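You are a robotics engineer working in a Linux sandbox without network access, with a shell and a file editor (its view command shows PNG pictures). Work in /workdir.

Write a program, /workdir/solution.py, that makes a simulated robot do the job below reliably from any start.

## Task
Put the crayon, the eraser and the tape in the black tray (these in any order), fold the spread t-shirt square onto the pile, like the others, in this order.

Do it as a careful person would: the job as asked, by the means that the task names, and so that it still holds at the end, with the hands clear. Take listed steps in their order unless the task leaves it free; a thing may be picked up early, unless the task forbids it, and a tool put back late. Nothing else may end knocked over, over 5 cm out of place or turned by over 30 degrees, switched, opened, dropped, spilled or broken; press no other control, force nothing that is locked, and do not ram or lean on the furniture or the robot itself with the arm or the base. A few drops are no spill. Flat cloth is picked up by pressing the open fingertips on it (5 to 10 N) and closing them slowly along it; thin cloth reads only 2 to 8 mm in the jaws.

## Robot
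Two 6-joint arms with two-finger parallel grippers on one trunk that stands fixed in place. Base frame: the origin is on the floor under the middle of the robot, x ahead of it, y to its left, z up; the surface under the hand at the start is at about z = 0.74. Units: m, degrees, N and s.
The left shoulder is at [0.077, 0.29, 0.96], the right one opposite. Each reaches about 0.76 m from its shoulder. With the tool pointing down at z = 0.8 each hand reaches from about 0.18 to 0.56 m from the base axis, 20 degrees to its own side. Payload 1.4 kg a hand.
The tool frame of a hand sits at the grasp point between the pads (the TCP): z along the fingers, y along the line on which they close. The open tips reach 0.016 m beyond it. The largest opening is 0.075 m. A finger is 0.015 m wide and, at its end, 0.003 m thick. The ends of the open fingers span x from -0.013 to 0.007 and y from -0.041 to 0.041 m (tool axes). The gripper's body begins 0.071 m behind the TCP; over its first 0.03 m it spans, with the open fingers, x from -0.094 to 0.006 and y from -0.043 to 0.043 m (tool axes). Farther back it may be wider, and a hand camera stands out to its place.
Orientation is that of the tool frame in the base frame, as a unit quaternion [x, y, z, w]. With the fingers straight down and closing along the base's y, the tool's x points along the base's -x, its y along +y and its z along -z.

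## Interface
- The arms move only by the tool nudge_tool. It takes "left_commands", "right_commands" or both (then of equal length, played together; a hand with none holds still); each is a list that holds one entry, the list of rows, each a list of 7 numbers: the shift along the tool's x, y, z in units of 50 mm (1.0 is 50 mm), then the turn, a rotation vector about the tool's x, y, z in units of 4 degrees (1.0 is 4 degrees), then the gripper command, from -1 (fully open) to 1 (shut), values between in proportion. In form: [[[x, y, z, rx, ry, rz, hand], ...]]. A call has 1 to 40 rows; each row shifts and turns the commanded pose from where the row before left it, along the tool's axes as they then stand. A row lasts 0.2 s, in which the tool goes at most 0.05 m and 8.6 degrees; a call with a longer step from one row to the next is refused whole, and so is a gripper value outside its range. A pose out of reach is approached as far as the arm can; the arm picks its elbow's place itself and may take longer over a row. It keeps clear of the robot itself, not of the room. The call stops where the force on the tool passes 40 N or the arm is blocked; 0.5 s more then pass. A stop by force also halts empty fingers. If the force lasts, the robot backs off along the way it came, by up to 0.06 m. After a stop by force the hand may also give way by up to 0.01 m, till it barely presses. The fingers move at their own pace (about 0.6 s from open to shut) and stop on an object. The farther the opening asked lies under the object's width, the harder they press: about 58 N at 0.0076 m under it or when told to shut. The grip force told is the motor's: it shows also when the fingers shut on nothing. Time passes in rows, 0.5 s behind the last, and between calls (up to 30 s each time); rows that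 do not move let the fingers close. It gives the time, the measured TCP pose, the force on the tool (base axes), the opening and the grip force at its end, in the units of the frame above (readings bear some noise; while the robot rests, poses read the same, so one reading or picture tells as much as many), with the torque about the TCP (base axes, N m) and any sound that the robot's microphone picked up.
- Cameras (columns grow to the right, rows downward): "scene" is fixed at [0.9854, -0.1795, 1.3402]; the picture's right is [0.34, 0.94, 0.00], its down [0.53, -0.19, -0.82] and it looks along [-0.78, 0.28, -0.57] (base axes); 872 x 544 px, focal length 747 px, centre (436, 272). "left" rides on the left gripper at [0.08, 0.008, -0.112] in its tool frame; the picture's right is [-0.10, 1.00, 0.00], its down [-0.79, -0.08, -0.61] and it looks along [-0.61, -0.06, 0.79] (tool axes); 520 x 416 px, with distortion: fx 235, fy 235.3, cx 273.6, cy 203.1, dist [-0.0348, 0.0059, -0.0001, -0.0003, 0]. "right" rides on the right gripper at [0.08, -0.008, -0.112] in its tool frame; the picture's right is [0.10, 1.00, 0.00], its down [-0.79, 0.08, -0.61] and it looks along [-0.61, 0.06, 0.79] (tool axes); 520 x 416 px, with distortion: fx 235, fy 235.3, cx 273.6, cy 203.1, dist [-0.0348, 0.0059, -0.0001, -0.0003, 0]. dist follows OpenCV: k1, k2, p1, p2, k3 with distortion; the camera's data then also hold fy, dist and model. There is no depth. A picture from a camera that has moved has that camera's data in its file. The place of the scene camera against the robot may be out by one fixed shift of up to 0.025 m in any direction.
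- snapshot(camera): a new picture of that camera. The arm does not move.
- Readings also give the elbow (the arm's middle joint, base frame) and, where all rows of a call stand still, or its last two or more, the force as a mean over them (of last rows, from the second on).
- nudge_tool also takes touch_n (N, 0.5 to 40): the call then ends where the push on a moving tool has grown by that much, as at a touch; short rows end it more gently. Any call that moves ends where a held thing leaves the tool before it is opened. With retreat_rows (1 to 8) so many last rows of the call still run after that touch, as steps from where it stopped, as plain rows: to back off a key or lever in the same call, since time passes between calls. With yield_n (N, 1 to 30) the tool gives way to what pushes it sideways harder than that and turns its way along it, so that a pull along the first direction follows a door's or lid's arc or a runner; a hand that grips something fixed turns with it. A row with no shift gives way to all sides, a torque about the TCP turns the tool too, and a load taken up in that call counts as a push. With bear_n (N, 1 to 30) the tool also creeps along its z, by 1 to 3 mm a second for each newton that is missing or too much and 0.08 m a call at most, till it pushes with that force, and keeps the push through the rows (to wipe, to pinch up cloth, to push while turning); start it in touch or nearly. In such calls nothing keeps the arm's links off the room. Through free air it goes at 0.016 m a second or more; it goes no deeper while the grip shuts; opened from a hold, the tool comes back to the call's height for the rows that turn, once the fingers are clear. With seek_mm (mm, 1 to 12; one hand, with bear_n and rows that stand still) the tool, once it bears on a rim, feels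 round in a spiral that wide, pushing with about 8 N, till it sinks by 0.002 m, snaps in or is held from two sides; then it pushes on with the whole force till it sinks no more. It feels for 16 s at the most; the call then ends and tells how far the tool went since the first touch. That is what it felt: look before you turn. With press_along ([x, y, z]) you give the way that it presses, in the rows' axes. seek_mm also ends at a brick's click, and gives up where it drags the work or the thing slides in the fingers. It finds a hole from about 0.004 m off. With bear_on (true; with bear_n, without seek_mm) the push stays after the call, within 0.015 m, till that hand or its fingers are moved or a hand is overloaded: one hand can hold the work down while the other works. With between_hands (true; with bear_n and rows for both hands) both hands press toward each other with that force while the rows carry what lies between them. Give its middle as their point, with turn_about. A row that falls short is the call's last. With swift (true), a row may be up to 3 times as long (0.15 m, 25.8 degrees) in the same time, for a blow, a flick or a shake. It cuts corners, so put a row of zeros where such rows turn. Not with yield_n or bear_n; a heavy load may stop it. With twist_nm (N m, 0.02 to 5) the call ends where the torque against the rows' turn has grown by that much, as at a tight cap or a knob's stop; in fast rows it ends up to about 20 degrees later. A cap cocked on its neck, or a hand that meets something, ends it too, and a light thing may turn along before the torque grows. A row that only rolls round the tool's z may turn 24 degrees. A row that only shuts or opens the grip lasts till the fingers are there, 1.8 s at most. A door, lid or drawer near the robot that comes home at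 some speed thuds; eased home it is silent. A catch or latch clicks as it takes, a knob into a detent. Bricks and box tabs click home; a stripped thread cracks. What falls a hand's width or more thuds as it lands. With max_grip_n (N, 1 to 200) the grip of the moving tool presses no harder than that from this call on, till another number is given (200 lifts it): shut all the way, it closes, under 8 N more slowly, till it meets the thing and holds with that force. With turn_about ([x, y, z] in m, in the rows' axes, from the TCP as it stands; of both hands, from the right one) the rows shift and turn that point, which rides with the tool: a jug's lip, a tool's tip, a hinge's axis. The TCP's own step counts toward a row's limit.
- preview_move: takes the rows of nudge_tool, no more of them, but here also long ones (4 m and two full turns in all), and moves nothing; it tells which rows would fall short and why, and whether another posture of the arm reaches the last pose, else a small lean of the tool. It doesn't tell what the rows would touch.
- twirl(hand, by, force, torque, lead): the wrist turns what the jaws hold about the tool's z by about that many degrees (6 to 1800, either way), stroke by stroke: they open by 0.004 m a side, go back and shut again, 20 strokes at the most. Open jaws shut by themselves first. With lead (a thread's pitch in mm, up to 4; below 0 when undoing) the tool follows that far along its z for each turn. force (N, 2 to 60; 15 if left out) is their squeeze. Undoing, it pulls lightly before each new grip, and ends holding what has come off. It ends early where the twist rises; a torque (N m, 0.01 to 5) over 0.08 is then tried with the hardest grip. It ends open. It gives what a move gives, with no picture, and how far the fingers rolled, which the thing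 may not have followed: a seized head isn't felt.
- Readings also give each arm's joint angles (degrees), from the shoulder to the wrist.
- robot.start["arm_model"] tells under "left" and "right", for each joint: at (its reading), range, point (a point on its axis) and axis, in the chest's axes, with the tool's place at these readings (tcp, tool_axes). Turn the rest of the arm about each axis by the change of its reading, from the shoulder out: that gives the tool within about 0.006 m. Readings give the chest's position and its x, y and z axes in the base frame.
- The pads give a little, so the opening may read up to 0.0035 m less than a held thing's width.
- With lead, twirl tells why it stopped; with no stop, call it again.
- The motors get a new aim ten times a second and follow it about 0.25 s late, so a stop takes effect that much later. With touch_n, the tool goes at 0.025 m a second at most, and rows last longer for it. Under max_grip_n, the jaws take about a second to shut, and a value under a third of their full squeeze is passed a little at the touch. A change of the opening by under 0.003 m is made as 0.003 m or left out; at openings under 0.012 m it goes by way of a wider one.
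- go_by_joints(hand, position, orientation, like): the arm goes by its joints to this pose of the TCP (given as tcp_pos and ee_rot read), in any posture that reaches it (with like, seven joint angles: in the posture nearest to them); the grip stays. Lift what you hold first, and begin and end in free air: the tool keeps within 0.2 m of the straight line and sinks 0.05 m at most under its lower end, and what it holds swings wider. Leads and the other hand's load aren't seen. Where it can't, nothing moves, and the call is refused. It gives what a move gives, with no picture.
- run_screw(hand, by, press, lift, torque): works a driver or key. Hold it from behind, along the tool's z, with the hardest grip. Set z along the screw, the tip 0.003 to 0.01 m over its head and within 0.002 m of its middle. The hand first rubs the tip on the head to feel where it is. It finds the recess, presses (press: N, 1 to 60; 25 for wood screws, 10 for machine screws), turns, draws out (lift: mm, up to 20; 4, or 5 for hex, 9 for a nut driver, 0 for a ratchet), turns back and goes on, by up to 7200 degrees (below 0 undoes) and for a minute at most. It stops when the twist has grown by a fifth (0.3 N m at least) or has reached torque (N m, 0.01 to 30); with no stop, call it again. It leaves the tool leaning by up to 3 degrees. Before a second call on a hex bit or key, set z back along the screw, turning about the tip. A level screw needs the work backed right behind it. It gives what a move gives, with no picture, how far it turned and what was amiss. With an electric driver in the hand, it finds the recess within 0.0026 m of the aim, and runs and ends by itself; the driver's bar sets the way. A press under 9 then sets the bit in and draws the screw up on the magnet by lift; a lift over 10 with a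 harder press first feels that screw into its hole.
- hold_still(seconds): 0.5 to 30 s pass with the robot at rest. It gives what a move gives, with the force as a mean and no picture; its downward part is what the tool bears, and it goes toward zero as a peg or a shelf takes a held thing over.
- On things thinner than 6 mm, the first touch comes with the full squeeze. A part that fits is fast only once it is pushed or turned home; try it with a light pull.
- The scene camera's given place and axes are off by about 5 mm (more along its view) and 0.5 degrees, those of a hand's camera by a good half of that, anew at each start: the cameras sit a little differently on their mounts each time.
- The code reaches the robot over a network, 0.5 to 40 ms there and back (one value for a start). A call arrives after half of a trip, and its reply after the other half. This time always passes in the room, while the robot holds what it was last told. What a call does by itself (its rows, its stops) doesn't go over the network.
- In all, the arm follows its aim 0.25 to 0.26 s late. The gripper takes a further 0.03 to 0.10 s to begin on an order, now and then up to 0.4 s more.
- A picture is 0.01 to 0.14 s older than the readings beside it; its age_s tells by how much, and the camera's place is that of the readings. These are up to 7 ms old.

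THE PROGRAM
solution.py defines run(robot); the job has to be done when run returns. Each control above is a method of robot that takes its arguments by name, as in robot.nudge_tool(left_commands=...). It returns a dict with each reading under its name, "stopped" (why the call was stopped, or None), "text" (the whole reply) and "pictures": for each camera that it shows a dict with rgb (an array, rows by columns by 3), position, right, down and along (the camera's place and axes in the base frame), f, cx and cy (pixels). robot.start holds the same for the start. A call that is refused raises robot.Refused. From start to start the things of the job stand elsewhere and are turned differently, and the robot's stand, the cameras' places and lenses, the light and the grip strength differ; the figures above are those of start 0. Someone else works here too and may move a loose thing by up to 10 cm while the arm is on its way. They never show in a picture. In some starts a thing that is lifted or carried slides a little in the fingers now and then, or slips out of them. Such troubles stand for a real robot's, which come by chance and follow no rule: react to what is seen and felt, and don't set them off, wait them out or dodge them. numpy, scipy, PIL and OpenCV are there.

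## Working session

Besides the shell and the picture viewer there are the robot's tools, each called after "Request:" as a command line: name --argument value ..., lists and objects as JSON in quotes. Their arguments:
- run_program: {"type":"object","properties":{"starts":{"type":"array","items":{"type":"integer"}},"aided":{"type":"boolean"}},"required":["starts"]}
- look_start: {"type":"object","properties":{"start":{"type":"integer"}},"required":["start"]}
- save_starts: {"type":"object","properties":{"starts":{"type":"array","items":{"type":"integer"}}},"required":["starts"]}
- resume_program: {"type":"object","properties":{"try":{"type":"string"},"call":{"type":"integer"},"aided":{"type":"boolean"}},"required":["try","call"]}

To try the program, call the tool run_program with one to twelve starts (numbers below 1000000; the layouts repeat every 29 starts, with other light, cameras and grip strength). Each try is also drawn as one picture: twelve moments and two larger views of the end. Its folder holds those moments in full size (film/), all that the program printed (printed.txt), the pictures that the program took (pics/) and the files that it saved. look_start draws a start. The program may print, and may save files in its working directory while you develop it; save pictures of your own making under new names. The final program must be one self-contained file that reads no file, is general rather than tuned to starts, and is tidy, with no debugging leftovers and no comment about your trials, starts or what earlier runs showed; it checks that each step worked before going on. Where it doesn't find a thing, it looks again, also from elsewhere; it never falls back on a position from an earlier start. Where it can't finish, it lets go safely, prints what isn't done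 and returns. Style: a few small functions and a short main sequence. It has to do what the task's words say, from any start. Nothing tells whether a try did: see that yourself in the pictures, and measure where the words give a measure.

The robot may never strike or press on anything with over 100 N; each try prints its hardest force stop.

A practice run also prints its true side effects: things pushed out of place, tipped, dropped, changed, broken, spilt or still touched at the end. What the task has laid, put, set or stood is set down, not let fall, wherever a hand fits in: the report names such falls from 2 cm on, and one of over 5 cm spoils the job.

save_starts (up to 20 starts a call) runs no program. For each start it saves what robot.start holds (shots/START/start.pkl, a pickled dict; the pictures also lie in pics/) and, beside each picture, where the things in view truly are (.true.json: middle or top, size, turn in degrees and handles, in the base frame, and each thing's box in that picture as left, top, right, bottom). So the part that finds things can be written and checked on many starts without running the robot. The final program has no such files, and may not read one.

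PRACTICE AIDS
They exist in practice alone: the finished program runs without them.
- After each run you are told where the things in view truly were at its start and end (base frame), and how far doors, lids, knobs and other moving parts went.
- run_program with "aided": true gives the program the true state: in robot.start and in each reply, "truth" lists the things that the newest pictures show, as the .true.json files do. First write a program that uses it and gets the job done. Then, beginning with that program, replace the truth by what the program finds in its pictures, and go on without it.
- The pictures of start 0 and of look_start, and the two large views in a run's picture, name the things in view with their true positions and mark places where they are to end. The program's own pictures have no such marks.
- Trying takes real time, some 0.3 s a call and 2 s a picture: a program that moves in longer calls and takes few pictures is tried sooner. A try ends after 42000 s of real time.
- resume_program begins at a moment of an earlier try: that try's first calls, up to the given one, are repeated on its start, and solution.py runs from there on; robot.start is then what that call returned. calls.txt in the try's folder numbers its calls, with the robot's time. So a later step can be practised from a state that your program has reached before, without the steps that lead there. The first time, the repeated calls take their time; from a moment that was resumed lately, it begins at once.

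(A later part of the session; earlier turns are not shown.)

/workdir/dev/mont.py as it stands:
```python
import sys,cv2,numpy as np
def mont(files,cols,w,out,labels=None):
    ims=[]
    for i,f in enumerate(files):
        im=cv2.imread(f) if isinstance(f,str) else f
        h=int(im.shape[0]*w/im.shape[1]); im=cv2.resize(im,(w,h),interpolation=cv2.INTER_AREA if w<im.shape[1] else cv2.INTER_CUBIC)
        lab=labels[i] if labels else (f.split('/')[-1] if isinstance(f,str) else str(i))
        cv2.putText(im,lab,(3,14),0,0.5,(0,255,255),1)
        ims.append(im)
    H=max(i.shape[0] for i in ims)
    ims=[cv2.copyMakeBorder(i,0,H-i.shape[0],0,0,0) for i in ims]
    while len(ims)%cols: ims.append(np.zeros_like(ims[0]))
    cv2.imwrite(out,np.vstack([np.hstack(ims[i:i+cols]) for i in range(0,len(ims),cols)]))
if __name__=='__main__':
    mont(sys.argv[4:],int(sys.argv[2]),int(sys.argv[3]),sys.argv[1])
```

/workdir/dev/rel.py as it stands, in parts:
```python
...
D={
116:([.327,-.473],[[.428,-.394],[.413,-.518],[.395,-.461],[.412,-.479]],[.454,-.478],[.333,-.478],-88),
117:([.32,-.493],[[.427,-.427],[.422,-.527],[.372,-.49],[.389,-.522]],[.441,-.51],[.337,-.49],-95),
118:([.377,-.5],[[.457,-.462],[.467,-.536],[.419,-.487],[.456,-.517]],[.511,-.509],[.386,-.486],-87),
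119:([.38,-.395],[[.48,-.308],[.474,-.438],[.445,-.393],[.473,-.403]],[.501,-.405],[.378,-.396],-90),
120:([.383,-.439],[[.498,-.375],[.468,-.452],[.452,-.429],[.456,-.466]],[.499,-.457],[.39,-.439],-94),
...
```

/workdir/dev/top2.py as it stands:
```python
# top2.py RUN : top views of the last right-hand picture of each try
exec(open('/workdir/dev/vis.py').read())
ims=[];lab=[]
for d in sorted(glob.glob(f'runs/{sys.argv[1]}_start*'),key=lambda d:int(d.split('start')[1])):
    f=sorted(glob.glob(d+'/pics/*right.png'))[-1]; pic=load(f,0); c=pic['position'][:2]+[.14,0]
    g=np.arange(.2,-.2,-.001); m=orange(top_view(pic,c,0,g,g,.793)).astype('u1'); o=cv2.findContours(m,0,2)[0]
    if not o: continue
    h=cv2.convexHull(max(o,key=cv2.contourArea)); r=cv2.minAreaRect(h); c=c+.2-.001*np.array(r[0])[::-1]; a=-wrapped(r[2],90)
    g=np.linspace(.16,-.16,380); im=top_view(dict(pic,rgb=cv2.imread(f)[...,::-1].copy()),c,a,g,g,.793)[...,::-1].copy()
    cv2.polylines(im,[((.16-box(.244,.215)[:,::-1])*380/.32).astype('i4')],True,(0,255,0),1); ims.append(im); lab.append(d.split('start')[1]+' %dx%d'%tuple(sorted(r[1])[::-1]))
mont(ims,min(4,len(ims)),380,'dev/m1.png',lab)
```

Request:
run_program --starts '[240,241,242,243,244,245,246,247,248,249,250,251]'

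```text
start 240: the program ran to its end; ended at 227 s after 165 calls; force stops 0; side effects: none; picture: runs/040_start240/film.png
truly, at the start (base frame, m): crayon middle [0.333, 0.077, 0.748], turned -97.0 degrees; black tray top [0.562, 0.222, 0.744], turned -80.0 degrees; eraser middle [0.421, 0.216, 0.748], turned -120.0 degrees; tape middle [0.517, 0.082, 0.749], turned -66.0 degrees; orange t-shirt middle [0.554, -0.17, 0.742], its own corners (two of the hem, then the upper outer ends) [[0.294, 0.012, 0.742], [0.294, -0.352, 0.743], [0.681, -0.444, 0.743], [0.681, 0.104, 0.743]], the middle of its top edge [0.778, -0.17, 0.742], 100% lying open; tray middle [0.562, 0.222, 0.754], turned -80.0 degrees
truly, at the end (base frame, m): crayon middle [0.591, 0.203, 0.752], turned 9.0 degrees; black tray top [0.564, 0.222, 0.744], turned -80.0 degrees; eraser middle [0.6, 0.249, 0.752], turned -169.0 degrees; tape middle [0.525, 0.221, 0.753], turned -19.0 degrees; orange t-shirt middle [0.418, -0.483, 0.799], its own corners (two of the hem, then the upper outer ends) [[0.526, -0.458, 0.791], [0.528, -0.544, 0.787], [0.459, -0.47, 0.786], [0.476, -0.544, 0.802]], the middle of its top edge [0.532, -0.503, 0.787], 25% lying open; folded orange t-shirt middle [0.443, -0.479, 0.771], turned -92.0 degrees; folded orange t-shirt middle [0.441, -0.482, 0.75], turned -93.0 degrees; tray middle [0.564, 0.222, 0.754], turned -80.0 degrees

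start 241: the program ran to its end; ended at 229 s after 165 calls; force stops 0; side effects: none; picture: runs/040_start241/film.png
truly, at the start (base frame, m): crayon middle [0.402, 0.01, 0.748], turned -95.0 degrees; black tray top [0.565, 0.18, 0.744], turned -104.0 degrees; eraser middle [0.344, 0.108, 0.748], turned -92.0 degrees; tape middle [0.472, 0.018, 0.749], turned -65.0 degrees; orange t-shirt middle [0.554, -0.22, 0.742], its own corners (two of the hem, then the upper outer ends) [[0.294, -0.038, 0.742], [0.294, -0.402, 0.743], [0.681, -0.495, 0.743], [0.681, 0.054, 0.743]], the middle of its top edge [0.778, -0.22, 0.742], 100% lying open; tray middle [0.565, 0.18, 0.754], turned -104.0 degrees
truly, at the end (base frame, m): crayon middle [0.592, 0.162, 0.752], turned -11.0 degrees; black tray top [0.568, 0.184, 0.744], turned -104.0 degrees; eraser middle [0.606, 0.2, 0.752], turned -11.0 degrees; tape middle [0.538, 0.2, 0.753], turned -45.0 degrees; orange t-shirt middle [0.414, -0.528, 0.796], its own corners (two of the hem, then the upper outer ends) [[0.539, -0.509, 0.791], [0.497, -0.576, 0.794], [0.463, -0.543, 0.795], [0.474, -0.569, 0.813]], the middle of its top edge [0.54, -0.519, 0.792], 28% lying open; folded orange t-shirt middle [0.437, -0.529, 0.771], turned -93.0 degrees; folded orange t-shirt middle [0.434, -0.532, 0.75], turned -94.0 degrees; tray middle [0.568, 0.184, 0.754], turned -104.0 degrees

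start 242: the program ran to its end; ended at 219 s after 160 calls; force stops 0; side effects: none; picture: runs/040_start242/film.png
truly, at the start (base frame, m): crayon middle [0.375, 0.098, 0.748], turned -94.0 degrees; black tray top [0.492, 0.225, 0.744], turned -104.0 degrees; eraser middle [0.416, 0.049, 0.748], turned -84.0 degrees; tape middle [0.56, 0.095, 0.749], turned -100.0 degrees; orange t-shirt middle [0.554, -0.17, 0.742], its own corners (two of the hem, then the upper outer ends) [[0.294, 0.012, 0.742], [0.294, -0.352, 0.743], [0.681, -0.445, 0.743], [0.681, 0.104, 0.743]], the middle of its top edge [0.778, -0.17, 0.742], 100% lying open; tray middle [0.492, 0.225, 0.754], turned -104.0 degrees; folded orange t-shirt middle [0.432, -0.486, 0.771], turned -89.0 degrees; folded orange t-shirt middle [0.429, -0.483, 0.75], turned -91.0 degrees
truly, at the end (base frame, m): crayon middle [0.521, 0.204, 0.752], turned -13.0 degrees; black tray top [0.493, 0.229, 0.744], turned -105.0 degrees; eraser middle [0.536, 0.238, 0.752], turned -15.0 degrees; tape middle [0.46, 0.244, 0.753], turned -84.0 degrees; orange t-shirt middle [0.418, -0.492, 0.797], its own corners (two of the hem, then the upper outer ends) [[0.531, -0.427, 0.791], [0.499, -0.556, 0.789], [0.491, -0.513, 0.794], [0.483, -0.516, 0.803]], the middle of its top edge [0.544, -0.471, 0.783], 29% lying open; folded orange t-shirt middle [0.43, -0.486, 0.771], turned -89.0 degrees; folded orange t-shirt middle [0.428, -0.486, 0.75], turned -90.0 degrees; tray middle [0.493, 0.229, 0.754], turned -105.0 degrees

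start 243: the program ran to its end; ended at 224 s after 167 calls; force stops 0; side effects: none; picture: runs/040_start243/film.png
truly, at the start (base frame, m): crayon middle [0.271, 0.13, 0.748], turned -84.0 degrees; black tray top [0.46, 0.307, 0.744], turned -77.0 degrees; eraser middle [0.349, 0.142, 0.748], turned -94.0 degrees; tape middle [0.435, 0.153, 0.749], turned -104.0 degrees; orange t-shirt middle [0.454, -0.12, 0.742], its own corners (two of the hem, then the upper outer ends) [[0.194, 0.062, 0.742], [0.194, -0.302, 0.743], [0.581, -0.395, 0.743], [0.581, 0.154, 0.743]], the middle of its top edge [0.678, -0.12, 0.742], 100% lying open; tray middle [0.46, 0.307, 0.754], turned -77.0 degrees; folded orange t-shirt middle [0.332, -0.436, 0.771], turned -89.0 degrees; folded orange t-shirt middle [0.329, -0.433, 0.75], turned -91.0 degrees
truly, at the end (base frame, m): crayon middle [0.493, 0.298, 0.752], turned 13.0 degrees; black tray top [0.46, 0.307, 0.744], turned -77.0 degrees; eraser middle [0.494, 0.336, 0.752], turned 13.0 degrees; tape middle [0.426, 0.305, 0.753], turned -71.0 degrees; orange t-shirt middle [0.312, -0.423, 0.798], its own corners (two of the hem, then the upper outer ends) [[0.445, -0.373, 0.784], [0.394, -0.462, 0.786], [0.362, -0.425, 0.786], [0.358, -0.483, 0.805]], the middle of its top edge [0.433, -0.417, 0.783], 26% lying open; folded orange t-shirt middle [0.337, -0.429, 0.771], turned -94.0 degrees; folded orange t-shirt middle [0.334, -0.432, 0.75], turned -95.0 degrees; tray middle [0.46, 0.307, 0.754], turned -77.0 degrees

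start 244: the program ran to its end; ended at 223 s after 163 calls; force stops 0; side effects: none; picture: runs/040_start244/film.png
truly, at the start (base frame, m): crayon middle [0.376, -0.001, 0.748], turned -108.0 degrees; black tray top [0.54, 0.136, 0.744], turned -105.0 degrees; eraser middle [0.307, -0.046, 0.748], turned 179.0 degrees; tape middle [0.448, -0.011, 0.749], turned -74.0 degrees; orange t-shirt middle [0.504, -0.27, 0.742], its own corners (two of the hem, then the upper outer ends) [[0.244, -0.088, 0.742], [0.244, -0.452, 0.743], [0.631, -0.545, 0.743], [0.631, 0.004, 0.743]], the middle of its top edge [0.728, -0.27, 0.742], 100% lying open; tray middle [0.54, 0.136, 0.754], turned -105.0 degrees; folded orange t-shirt middle [0.382, -0.586, 0.771], turned -89.0 degrees; folded orange t-shirt middle [0.379, -0.583, 0.75], turned -91.0 degrees
truly, at the end (base frame, m): crayon middle [0.568, 0.113, 0.752], turned -13.0 degrees; black tray top [0.54, 0.136, 0.744], turned -105.0 degrees; eraser middle [0.58, 0.147, 0.752], turned 166.0 degrees; tape middle [0.508, 0.15, 0.753], turned -40.0 degrees; orange t-shirt middle [0.366, -0.585, 0.798], its own corners (two of the hem, then the upper outer ends) [[0.501, -0.517, 0.784], [0.438, -0.661, 0.784], [0.398, -0.588, 0.795], [0.406, -0.66, 0.814]], the middle of its top edge [0.485, -0.625, 0.783], 27% lying open; folded orange t-shirt middle [0.377, -0.588, 0.771], turned -103.0 degrees; folded orange t-shirt middle [0.375, -0.596, 0.75], turned -104.0 degrees; tray middle [0.54, 0.136, 0.754], turned -105.0 degrees

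start 245: the program ran to its end; ended at 127 s after 116 calls; force stops 0; side effects: none; picture: runs/040_start245/film.png
truly, at the start (base frame, m): crayon middle [0.272, 0.054, 0.748], turned 82.0 degrees; black tray top [0.558, 0.191, 0.744], turned -87.0 degrees; eraser middle [0.425, 0.008, 0.748], turned -110.0 degrees; tape middle [0.441, 0.077, 0.749], turned -89.0 degrees; orange t-shirt middle [0.454, -0.22, 0.742], its own corners (two of the hem, then the upper outer ends) [[0.194, -0.038, 0.742], [0.194, -0.402, 0.743], [0.581, -0.495, 0.743], [0.581, 0.054, 0.743]], the middle of its top edge [0.678, -0.22, 0.742], 100% lying open
truly, at the end (base frame, m): crayon middle [0.59, 0.165, 0.752], turned -175.0 degrees; black tray top [0.558, 0.191, 0.744], turned -87.0 degrees; eraser middle [0.591, 0.208, 0.752], turned 7.0 degrees; tape middle [0.517, 0.196, 0.753], turned -54.0 degrees; orange t-shirt middle [0.449, -0.216, 0.742], its own corners (two of the hem, then the upper outer ends) [[0.193, -0.037, 0.742], [0.185, -0.387, 0.742], [0.568, -0.492, 0.742], [0.578, 0.054, 0.742]], the middle of its top edge [0.674, -0.22, 0.742], 100% lying open; folded orange t-shirt middle [0.332, -0.536, 0.771], turned -89.0 degrees; folded orange t-shirt middle [0.329, -0.533, 0.75], turned -91.0 degrees; tray middle [0.558, 0.191, 0.754], turned -87.0 degrees
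Not done: folding the t-shirt neatly onto the pile (the t-shirt could not be pinched up)

start 246: the program ran to its end; ended at 239 s after 169 calls; force stops 0; side effects: none; picture: runs/040_start246/film.png
truly, at the start (base frame, m): crayon middle [0.32, 0.197, 0.748], turned -114.0 degrees; black tray top [0.581, 0.304, 0.744], turned -93.0 degrees; eraser middle [0.433, 0.162, 0.748], turned -102.0 degrees; tape middle [0.493, 0.16, 0.749], turned -88.0 degrees; orange t-shirt middle [0.504, -0.12, 0.742], its own corners (two of the hem, then the upper outer ends) [[0.244, 0.062, 0.742], [0.244, -0.302, 0.743], [0.631, -0.395, 0.743], [0.631, 0.154, 0.743]], the middle of its top edge [0.728, -0.12, 0.742], 100% lying open; tray middle [0.581, 0.304, 0.754], turned -93.0 degrees; folded orange t-shirt middle [0.382, -0.436, 0.771], turned -89.0 degrees; folded orange t-shirt middle [0.379, -0.433, 0.75], turned -91.0 degrees
truly, at the end (base frame, m): crayon middle [0.613, 0.283, 0.752], turned 179.0 degrees; black tray top [0.581, 0.304, 0.744], turned -93.0 degrees; eraser middle [0.622, 0.32, 0.752], turned 179.0 degrees; tape middle [0.547, 0.314, 0.753], turned -75.0 degrees; orange t-shirt middle [0.365, -0.433, 0.797], its own corners (two of the hem, then the upper outer ends) [[0.474, -0.4, 0.79], [0.465, -0.48, 0.789], [0.403, -0.419, 0.795], [0.443, -0.447, 0.803]], the middle of its top edge [0.471, -0.443, 0.784], 26% lying open; folded orange t-shirt middle [0.383, -0.437, 0.771], turned -93.0 degrees; folded orange t-shirt middle [0.38, -0.437, 0.75], turned -93.0 degrees; tray middle [0.581, 0.304, 0.754], turned -93.0 degrees

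start 247: the program ran to its end; ended at 230 s after 165 calls; force stops 0; side effects: none; picture: runs/040_start247/film.png
truly, at the start (base frame, m): crayon middle [0.328, 0.24, 0.748], turned 160.0 degrees; black tray top [0.511, 0.328, 0.744], turned -69.0 degrees; eraser middle [0.334, 0.153, 0.748], turned -112.0 degrees; tape middle [0.432, 0.185, 0.749], turned -102.0 degrees; orange t-shirt middle [0.454, -0.07, 0.742], its own corners (two of the hem, then the upper outer ends) [[0.194, 0.112, 0.742], [0.194, -0.252, 0.743], [0.581, -0.345, 0.743], [0.581, 0.204, 0.743]], the middle of its top edge [0.678, -0.07, 0.742], 100% lying open; tray middle [0.511, 0.328, 0.754], turned -69.0 degrees; folded orange t-shirt middle [0.332, -0.386, 0.771], turned -89.0 degrees; folded orange t-shirt middle [0.329, -0.383, 0.75], turned -91.0 degrees
truly, at the end (base frame, m): crayon middle [0.545, 0.314, 0.752], turned -159.0 degrees; black tray top [0.511, 0.328, 0.744], turned -69.0 degrees; eraser middle [0.541, 0.359, 0.752], turned 24.0 degrees; tape middle [0.474, 0.323, 0.753], turned -65.0 degrees; orange t-shirt middle [0.314, -0.4, 0.799], its own corners (two of the hem, then the upper outer ends) [[0.427, -0.37, 0.79], [0.429, -0.449, 0.796], [0.352, -0.409, 0.793], [0.385, -0.447, 0.812]], the middle of its top edge [0.431, -0.405, 0.791], 24% lying open; folded orange t-shirt middle [0.326, -0.4, 0.771], turned -92.0 degrees; folded orange t-shirt middle [0.322, -0.403, 0.75], turned -92.0 degrees; tray middle [0.511, 0.328, 0.754], turned -69.0 degrees

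start 248: the program ran to its end; ended at 249 s after 186 calls; force stops 0; side effects: none; picture: runs/040_start248/film.png
truly, at the start (base frame, m): crayon middle [0.29, 0.028, 0.748], turned 165.0 degrees; black tray top [0.58, 0.157, 0.744], turned -115.0 degrees; eraser middle [0.32, 0.114, 0.748], turned -61.0 degrees; tape middle [0.436, -0.004, 0.749], turned -85.0 degrees; orange t-shirt middle [0.504, -0.22, 0.742], its own corners (two of the hem, then the upper outer ends) [[0.244, -0.038, 0.742], [0.244, -0.402, 0.743], [0.631, -0.495, 0.743], [0.631, 0.054, 0.743]], the middle of its top edge [0.728, -0.22, 0.742], 100% lying open; tray middle [0.58, 0.157, 0.754], turned -115.0 degrees
truly, at the end (base frame, m): crayon middle [0.61, 0.125, 0.752], turned 159.0 degrees; black tray top [0.582, 0.153, 0.744], turned -116.0 degrees; eraser middle [0.62, 0.16, 0.752], turned -22.0 degrees; tape middle [0.556, 0.17, 0.753], turned -43.0 degrees; orange t-shirt middle [0.363, -0.522, 0.8], its own corners (two of the hem, then the upper outer ends) [[0.464, -0.535, 0.79], [0.441, -0.579, 0.79], [0.415, -0.502, 0.796], [0.43, -0.585, 0.809]], the middle of its top edge [0.485, -0.539, 0.783], 25% lying open; folded orange t-shirt middle [0.385, -0.529, 0.771], turned -93.0 degrees; folded orange t-shirt middle [0.381, -0.533, 0.75], turned -94.0 degrees; tray middle [0.582, 0.153, 0.754], turned -116.0 degrees

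start 249: the program ran to its end; ended at 231 s after 174 calls; force stops 0; side effects: none; picture: runs/040_start249/film.png
truly, at the start (base frame, m): crayon middle [0.288, -0.001, 0.748], turned 164.0 degrees; black tray top [0.336, 0.199, 0.744], turned -64.0 degrees; eraser middle [0.357, 0.074, 0.748], turned -67.0 degrees; tape middle [0.431, 0.011, 0.749], turned -83.0 degrees; orange t-shirt middle [0.454, -0.22, 0.742], its own corners (two of the hem, then the upper outer ends) [[0.194, -0.038, 0.742], [0.194, -0.402, 0.743], [0.581, -0.495, 0.743], [0.581, 0.054, 0.743]], the middle of its top edge [0.678, -0.22, 0.742], 100% lying open; tray middle [0.336, 0.199, 0.754], turned -64.0 degrees; folded orange t-shirt middle [0.332, -0.536, 0.771], turned -89.0 degrees; folded orange t-shirt middle [0.329, -0.533, 0.75], turned -91.0 degrees
truly, at the end (base frame, m): crayon middle [0.363, 0.19, 0.752], turned -152.0 degrees; black tray top [0.336, 0.199, 0.744], turned -64.0 degrees; eraser middle [0.356, 0.235, 0.752], turned 28.0 degrees; tape middle [0.282, 0.191, 0.753], turned -23.0 degrees; orange t-shirt middle [0.307, -0.541, 0.796], its own corners (two of the hem, then the upper outer ends) [[0.411, -0.496, 0.784], [0.387, -0.613, 0.792], [0.353, -0.546, 0.797], [0.356, -0.582, 0.808]], the middle of its top edge [0.428, -0.559, 0.783], 28% lying open; folded orange t-shirt middle [0.322, -0.539, 0.771], turned -104.0 degrees; tray middle [0.336, 0.199, 0.754], turned -64.0 degrees; folded orange t-shirt middle [0.316, -0.547, 0.75], turned -104.0 degrees

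start 250: the program ran to its end; ended at 254 s after 192 calls; force stops 0; side effects: none; picture: runs/040_start250/film.png
truly, at the start (base frame, m): crayon middle [0.716, 0.148, 0.748], turned -14.0 degrees; black tray top [0.516, 0.253, 0.744], turned -113.0 degrees; eraser middle [0.419, 0.084, 0.748], turned -135.0 degrees; tape middle [0.527, 0.08, 0.749], turned -84.0 degrees; orange t-shirt middle [0.554, -0.17, 0.742], its own corners (two of the hem, then the upper outer ends) [[0.294, 0.012, 0.742], [0.294, -0.352, 0.743], [0.681, -0.445, 0.743], [0.681, 0.104, 0.743]], the middle of its top edge [0.778, -0.17, 0.742], 100% lying open; tray middle [0.516, 0.253, 0.754], turned -113.0 degrees; folded orange t-shirt middle [0.432, -0.486, 0.771], turned -89.0 degrees; folded orange t-shirt middle [0.429, -0.483, 0.75], turned -91.0 degrees
truly, at the end (base frame, m): crayon middle [0.546, 0.231, 0.752], turned -20.0 degrees; black tray top [0.519, 0.255, 0.744], turned -113.0 degrees; eraser middle [0.563, 0.261, 0.752], turned 156.0 degrees; tape middle [0.494, 0.277, 0.753], turned -73.0 degrees; orange t-shirt middle [0.418, -0.487, 0.798], its own corners (two of the hem, then the upper outer ends) [[0.526, -0.437, 0.799], [0.494, -0.523, 0.784], [0.459, -0.477, 0.788], [0.505, -0.517, 0.79]], the middle of its top edge [0.543, -0.518, 0.783], 28% lying open; folded orange t-shirt middle [0.427, -0.487, 0.771], turned -94.0 degrees; folded orange t-shirt middle [0.422, -0.492, 0.75], turned -94.0 degrees; tray middle [0.519, 0.255, 0.754], turned -113.0 degrees

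start 251: the program ran to its end; ended at 232 s after 178 calls; force stops 0; side effects: none; picture: runs/040_start251/film.png
truly, at the start (base frame, m): crayon middle [0.331, 0.155, 0.748], turned 166.0 degrees; black tray top [0.623, 0.246, 0.744], turned -93.0 degrees; eraser middle [0.418, 0.144, 0.748], turned -91.0 degrees; tape middle [0.485, 0.173, 0.749], turned -95.0 degrees; orange t-shirt middle [0.504, -0.12, 0.742], its own corners (two of the hem, then the upper outer ends) [[0.244, 0.062, 0.742], [0.244, -0.302, 0.743], [0.631, -0.395, 0.743], [0.631, 0.154, 0.743]], the middle of its top edge [0.728, -0.12, 0.742], 100% lying open; tray middle [0.623, 0.246, 0.754], turned -93.0 degrees; folded orange t-shirt middle [0.382, -0.436, 0.771], turned -89.0 degrees; folded orange t-shirt middle [0.379, -0.433, 0.75], turned -91.0 degrees
truly, at the end (base frame, m): crayon middle [0.649, 0.214, 0.752], turned 176.0 degrees; black tray top [0.624, 0.245, 0.744], turned -93.0 degrees; eraser middle [0.655, 0.253, 0.752], turned -4.0 degrees; tape middle [0.587, 0.249, 0.753], turned -78.0 degrees; orange t-shirt middle [0.358, -0.436, 0.798], its own corners (two of the hem, then the upper outer ends) [[0.44, -0.353, 0.789], [0.434, -0.492, 0.795], [0.426, -0.465, 0.796], [0.441, -0.449, 0.8]], the middle of its top edge [0.491, -0.415, 0.783], 28% lying open; folded orange t-shirt middle [0.376, -0.435, 0.771], turned -87.0 degrees; folded orange t-shirt middle [0.38, -0.431, 0.75], turned -87.0 degrees; tray middle [0.624, 0.245, 0.754], turned -93.0 degrees
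```

```bash
cd /workdir; python3 dev/top2.py 040; cat >> dev/more.py <<'E'
D.update({
240:([.418,-.483],[[.526,-.458],[.528,-.544],[.459,-.47],[.476,-.544]],[.532,-.503],[.443,-.479],-92),
241:([.414,-.528],[[.539,-.509],[.497,-.576],[.463,-.543],[.474,-.569]],[.54,-.519],[.437,-.529],-93),
242:([.418,-.492],[[.531,-.427],[.499,-.556],[.491,-.513],[.483,-.516]],[.544,-.471],[.43,-.486],-89),
243:([.312,-.423],[[.445,-.373],[.394,-.462],[.362,-.425],[.358,-.483]],[.433,-.417],[.337,-.429],-94),
244:([.366,-.585],[[.501,-.517],[.438,-.661],[.398,-.588],[.406,-.66]],[.485,-.625],[.377,-.588],-103),
246:([.365,-.433],[[.474,-.4],[.465,-.48],[.403,-.419],[.443,-.447]],[.471,-.443],[.383,-.437],-93),
247:([.314,-.4],[[.427,-.37],[.429,-.449],[.352,-.409],[.385,-.447]],[.431,-.405],[.326,-.4],-92),
248:([.363,-.522],[[.464,-.535],[.441,-.579],[.415,-.502],[.43,-.585]],[.485,-.539],[.385,-.529],-93),
249:([.307,-.541],[[.411,-.496],[.387,-.613],[.353,-.546],[.356,-.582]],[.428,-.559],[.322,-.539],-104),
250:([.418,-.487],[[.526,-.437],[.494,-.523],[.459,-.477],[.505,-.517]],[.543,-.518],[.427,-.487],-94),
251:([.358,-.436],[[.44,-.353],[.434,-.492],[.426,-.465],[.441,-.449]],[.491,-.415],[.376,-.435],-87),
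})
E
python3 dev/rel.py "[(240,251)]"; tail -24 runs/040_start245/calls.txt | tr '\n' ';'; ls runs/040_start245/film; python3 dev/mont.py dev/m2.png 3 520 $(ls runs/040_start245/pics/*.png | tail -3) $(ls runs/040_start245/film/*.png | tail -3)
```

```text
240 pile x 0.443 yaw  -2 mid [-25  -5] neck [ 90 -21] own [[82, 24], [87, -62], [16, 10], [35, -64]]
241 pile x 0.437 yaw  -3 mid [-23   0] neck [102  15] own [[101, 25], [62, -44], [27, -13], [39, -38]]
242 pile x 0.430 yaw   1 mid [-12  -6] neck [114  13] own [[102, 57], [68, -71], [61, -28], [52, -31]]
243 pile x 0.337 yaw  -4 mid [-25   4] neck [95 19] own [[104, 63], [59, -29], [25, 6], [25, -52]]
244 pile x 0.377 yaw -13 mid [-11   0] neck [114 -12] own [[105, 97], [76, -57], [20, 5], [44, -64]]
246 pile x 0.383 yaw  -3 mid [-18   3] neck [88 -1] own [[89, 42], [84, -39], [19, 19], [60, -7]]
247 pile x 0.326 yaw  -2 mid [-12   0] neck [105  -1] own [[100, 34], [105, -45], [26, -8], [61, -45]]
248 pile x 0.385 yaw  -3 mid [-22   6] neck [100  -5] own [[79, -2], [59, -47], [29, 29], [48, -54]]
249 pile x 0.322 yaw -14 mid [-14  -6] neck [108   6] own [[76, 63], [81, -56], [32, 1], [43, -33]]
250 pile x 0.427 yaw  -4 mid [-9 -1] neck [118 -23] own [[95, 57], [69, -31], [31, 12], [80, -24]]
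251 pile x 0.376 yaw   3 mid [-18   0] neck [116  14] own [[68, 79], [55, -60], [48, -33], [64, -17]]
mean [-17.  -0. 105.   0.  91.  49.  73. -49.  30.   0.  50. -39.] 
sd   [ 6.  4. 10. 14. 12. 27. 14. 13. 13. 18. 15. 18.]
93 101.7 s nudge_tool;94 103.0 s nudge_tool;95 104.0 s hold_still;96 104.0 s snapshot;97 105.2 s nudge_tool;98 106.2 s hold_still;99 106.2 s snapshot;100 108.9 s nudge_tool;101 109.9 s hold_still;102 109.9 s snapshot;103 112.0 s nudge_tool;104 113.0 s hold_still;105 113.0 s snapshot;106 115.2 s nudge_tool;107 116.5 s nudge_tool;108 117.4 s nudge_tool;109 118.8 s nudge_tool;110 119.5 s nudge_tool;111 120.2 s nudge_tool;112 121.5 s nudge_tool;113 122.2 s nudge_tool;114 123.1 s nudge_tool;115 124.0 s nudge_tool;116 127.5 s nudge_tool;00_0s.png
01_12s.png
02_23s.png
03_36s.png
04_47s.png
05_58s.png
06_69s.png
07_80s.png
08_90s.png
09_102s.png
10_115s.png
11_127s.png
```

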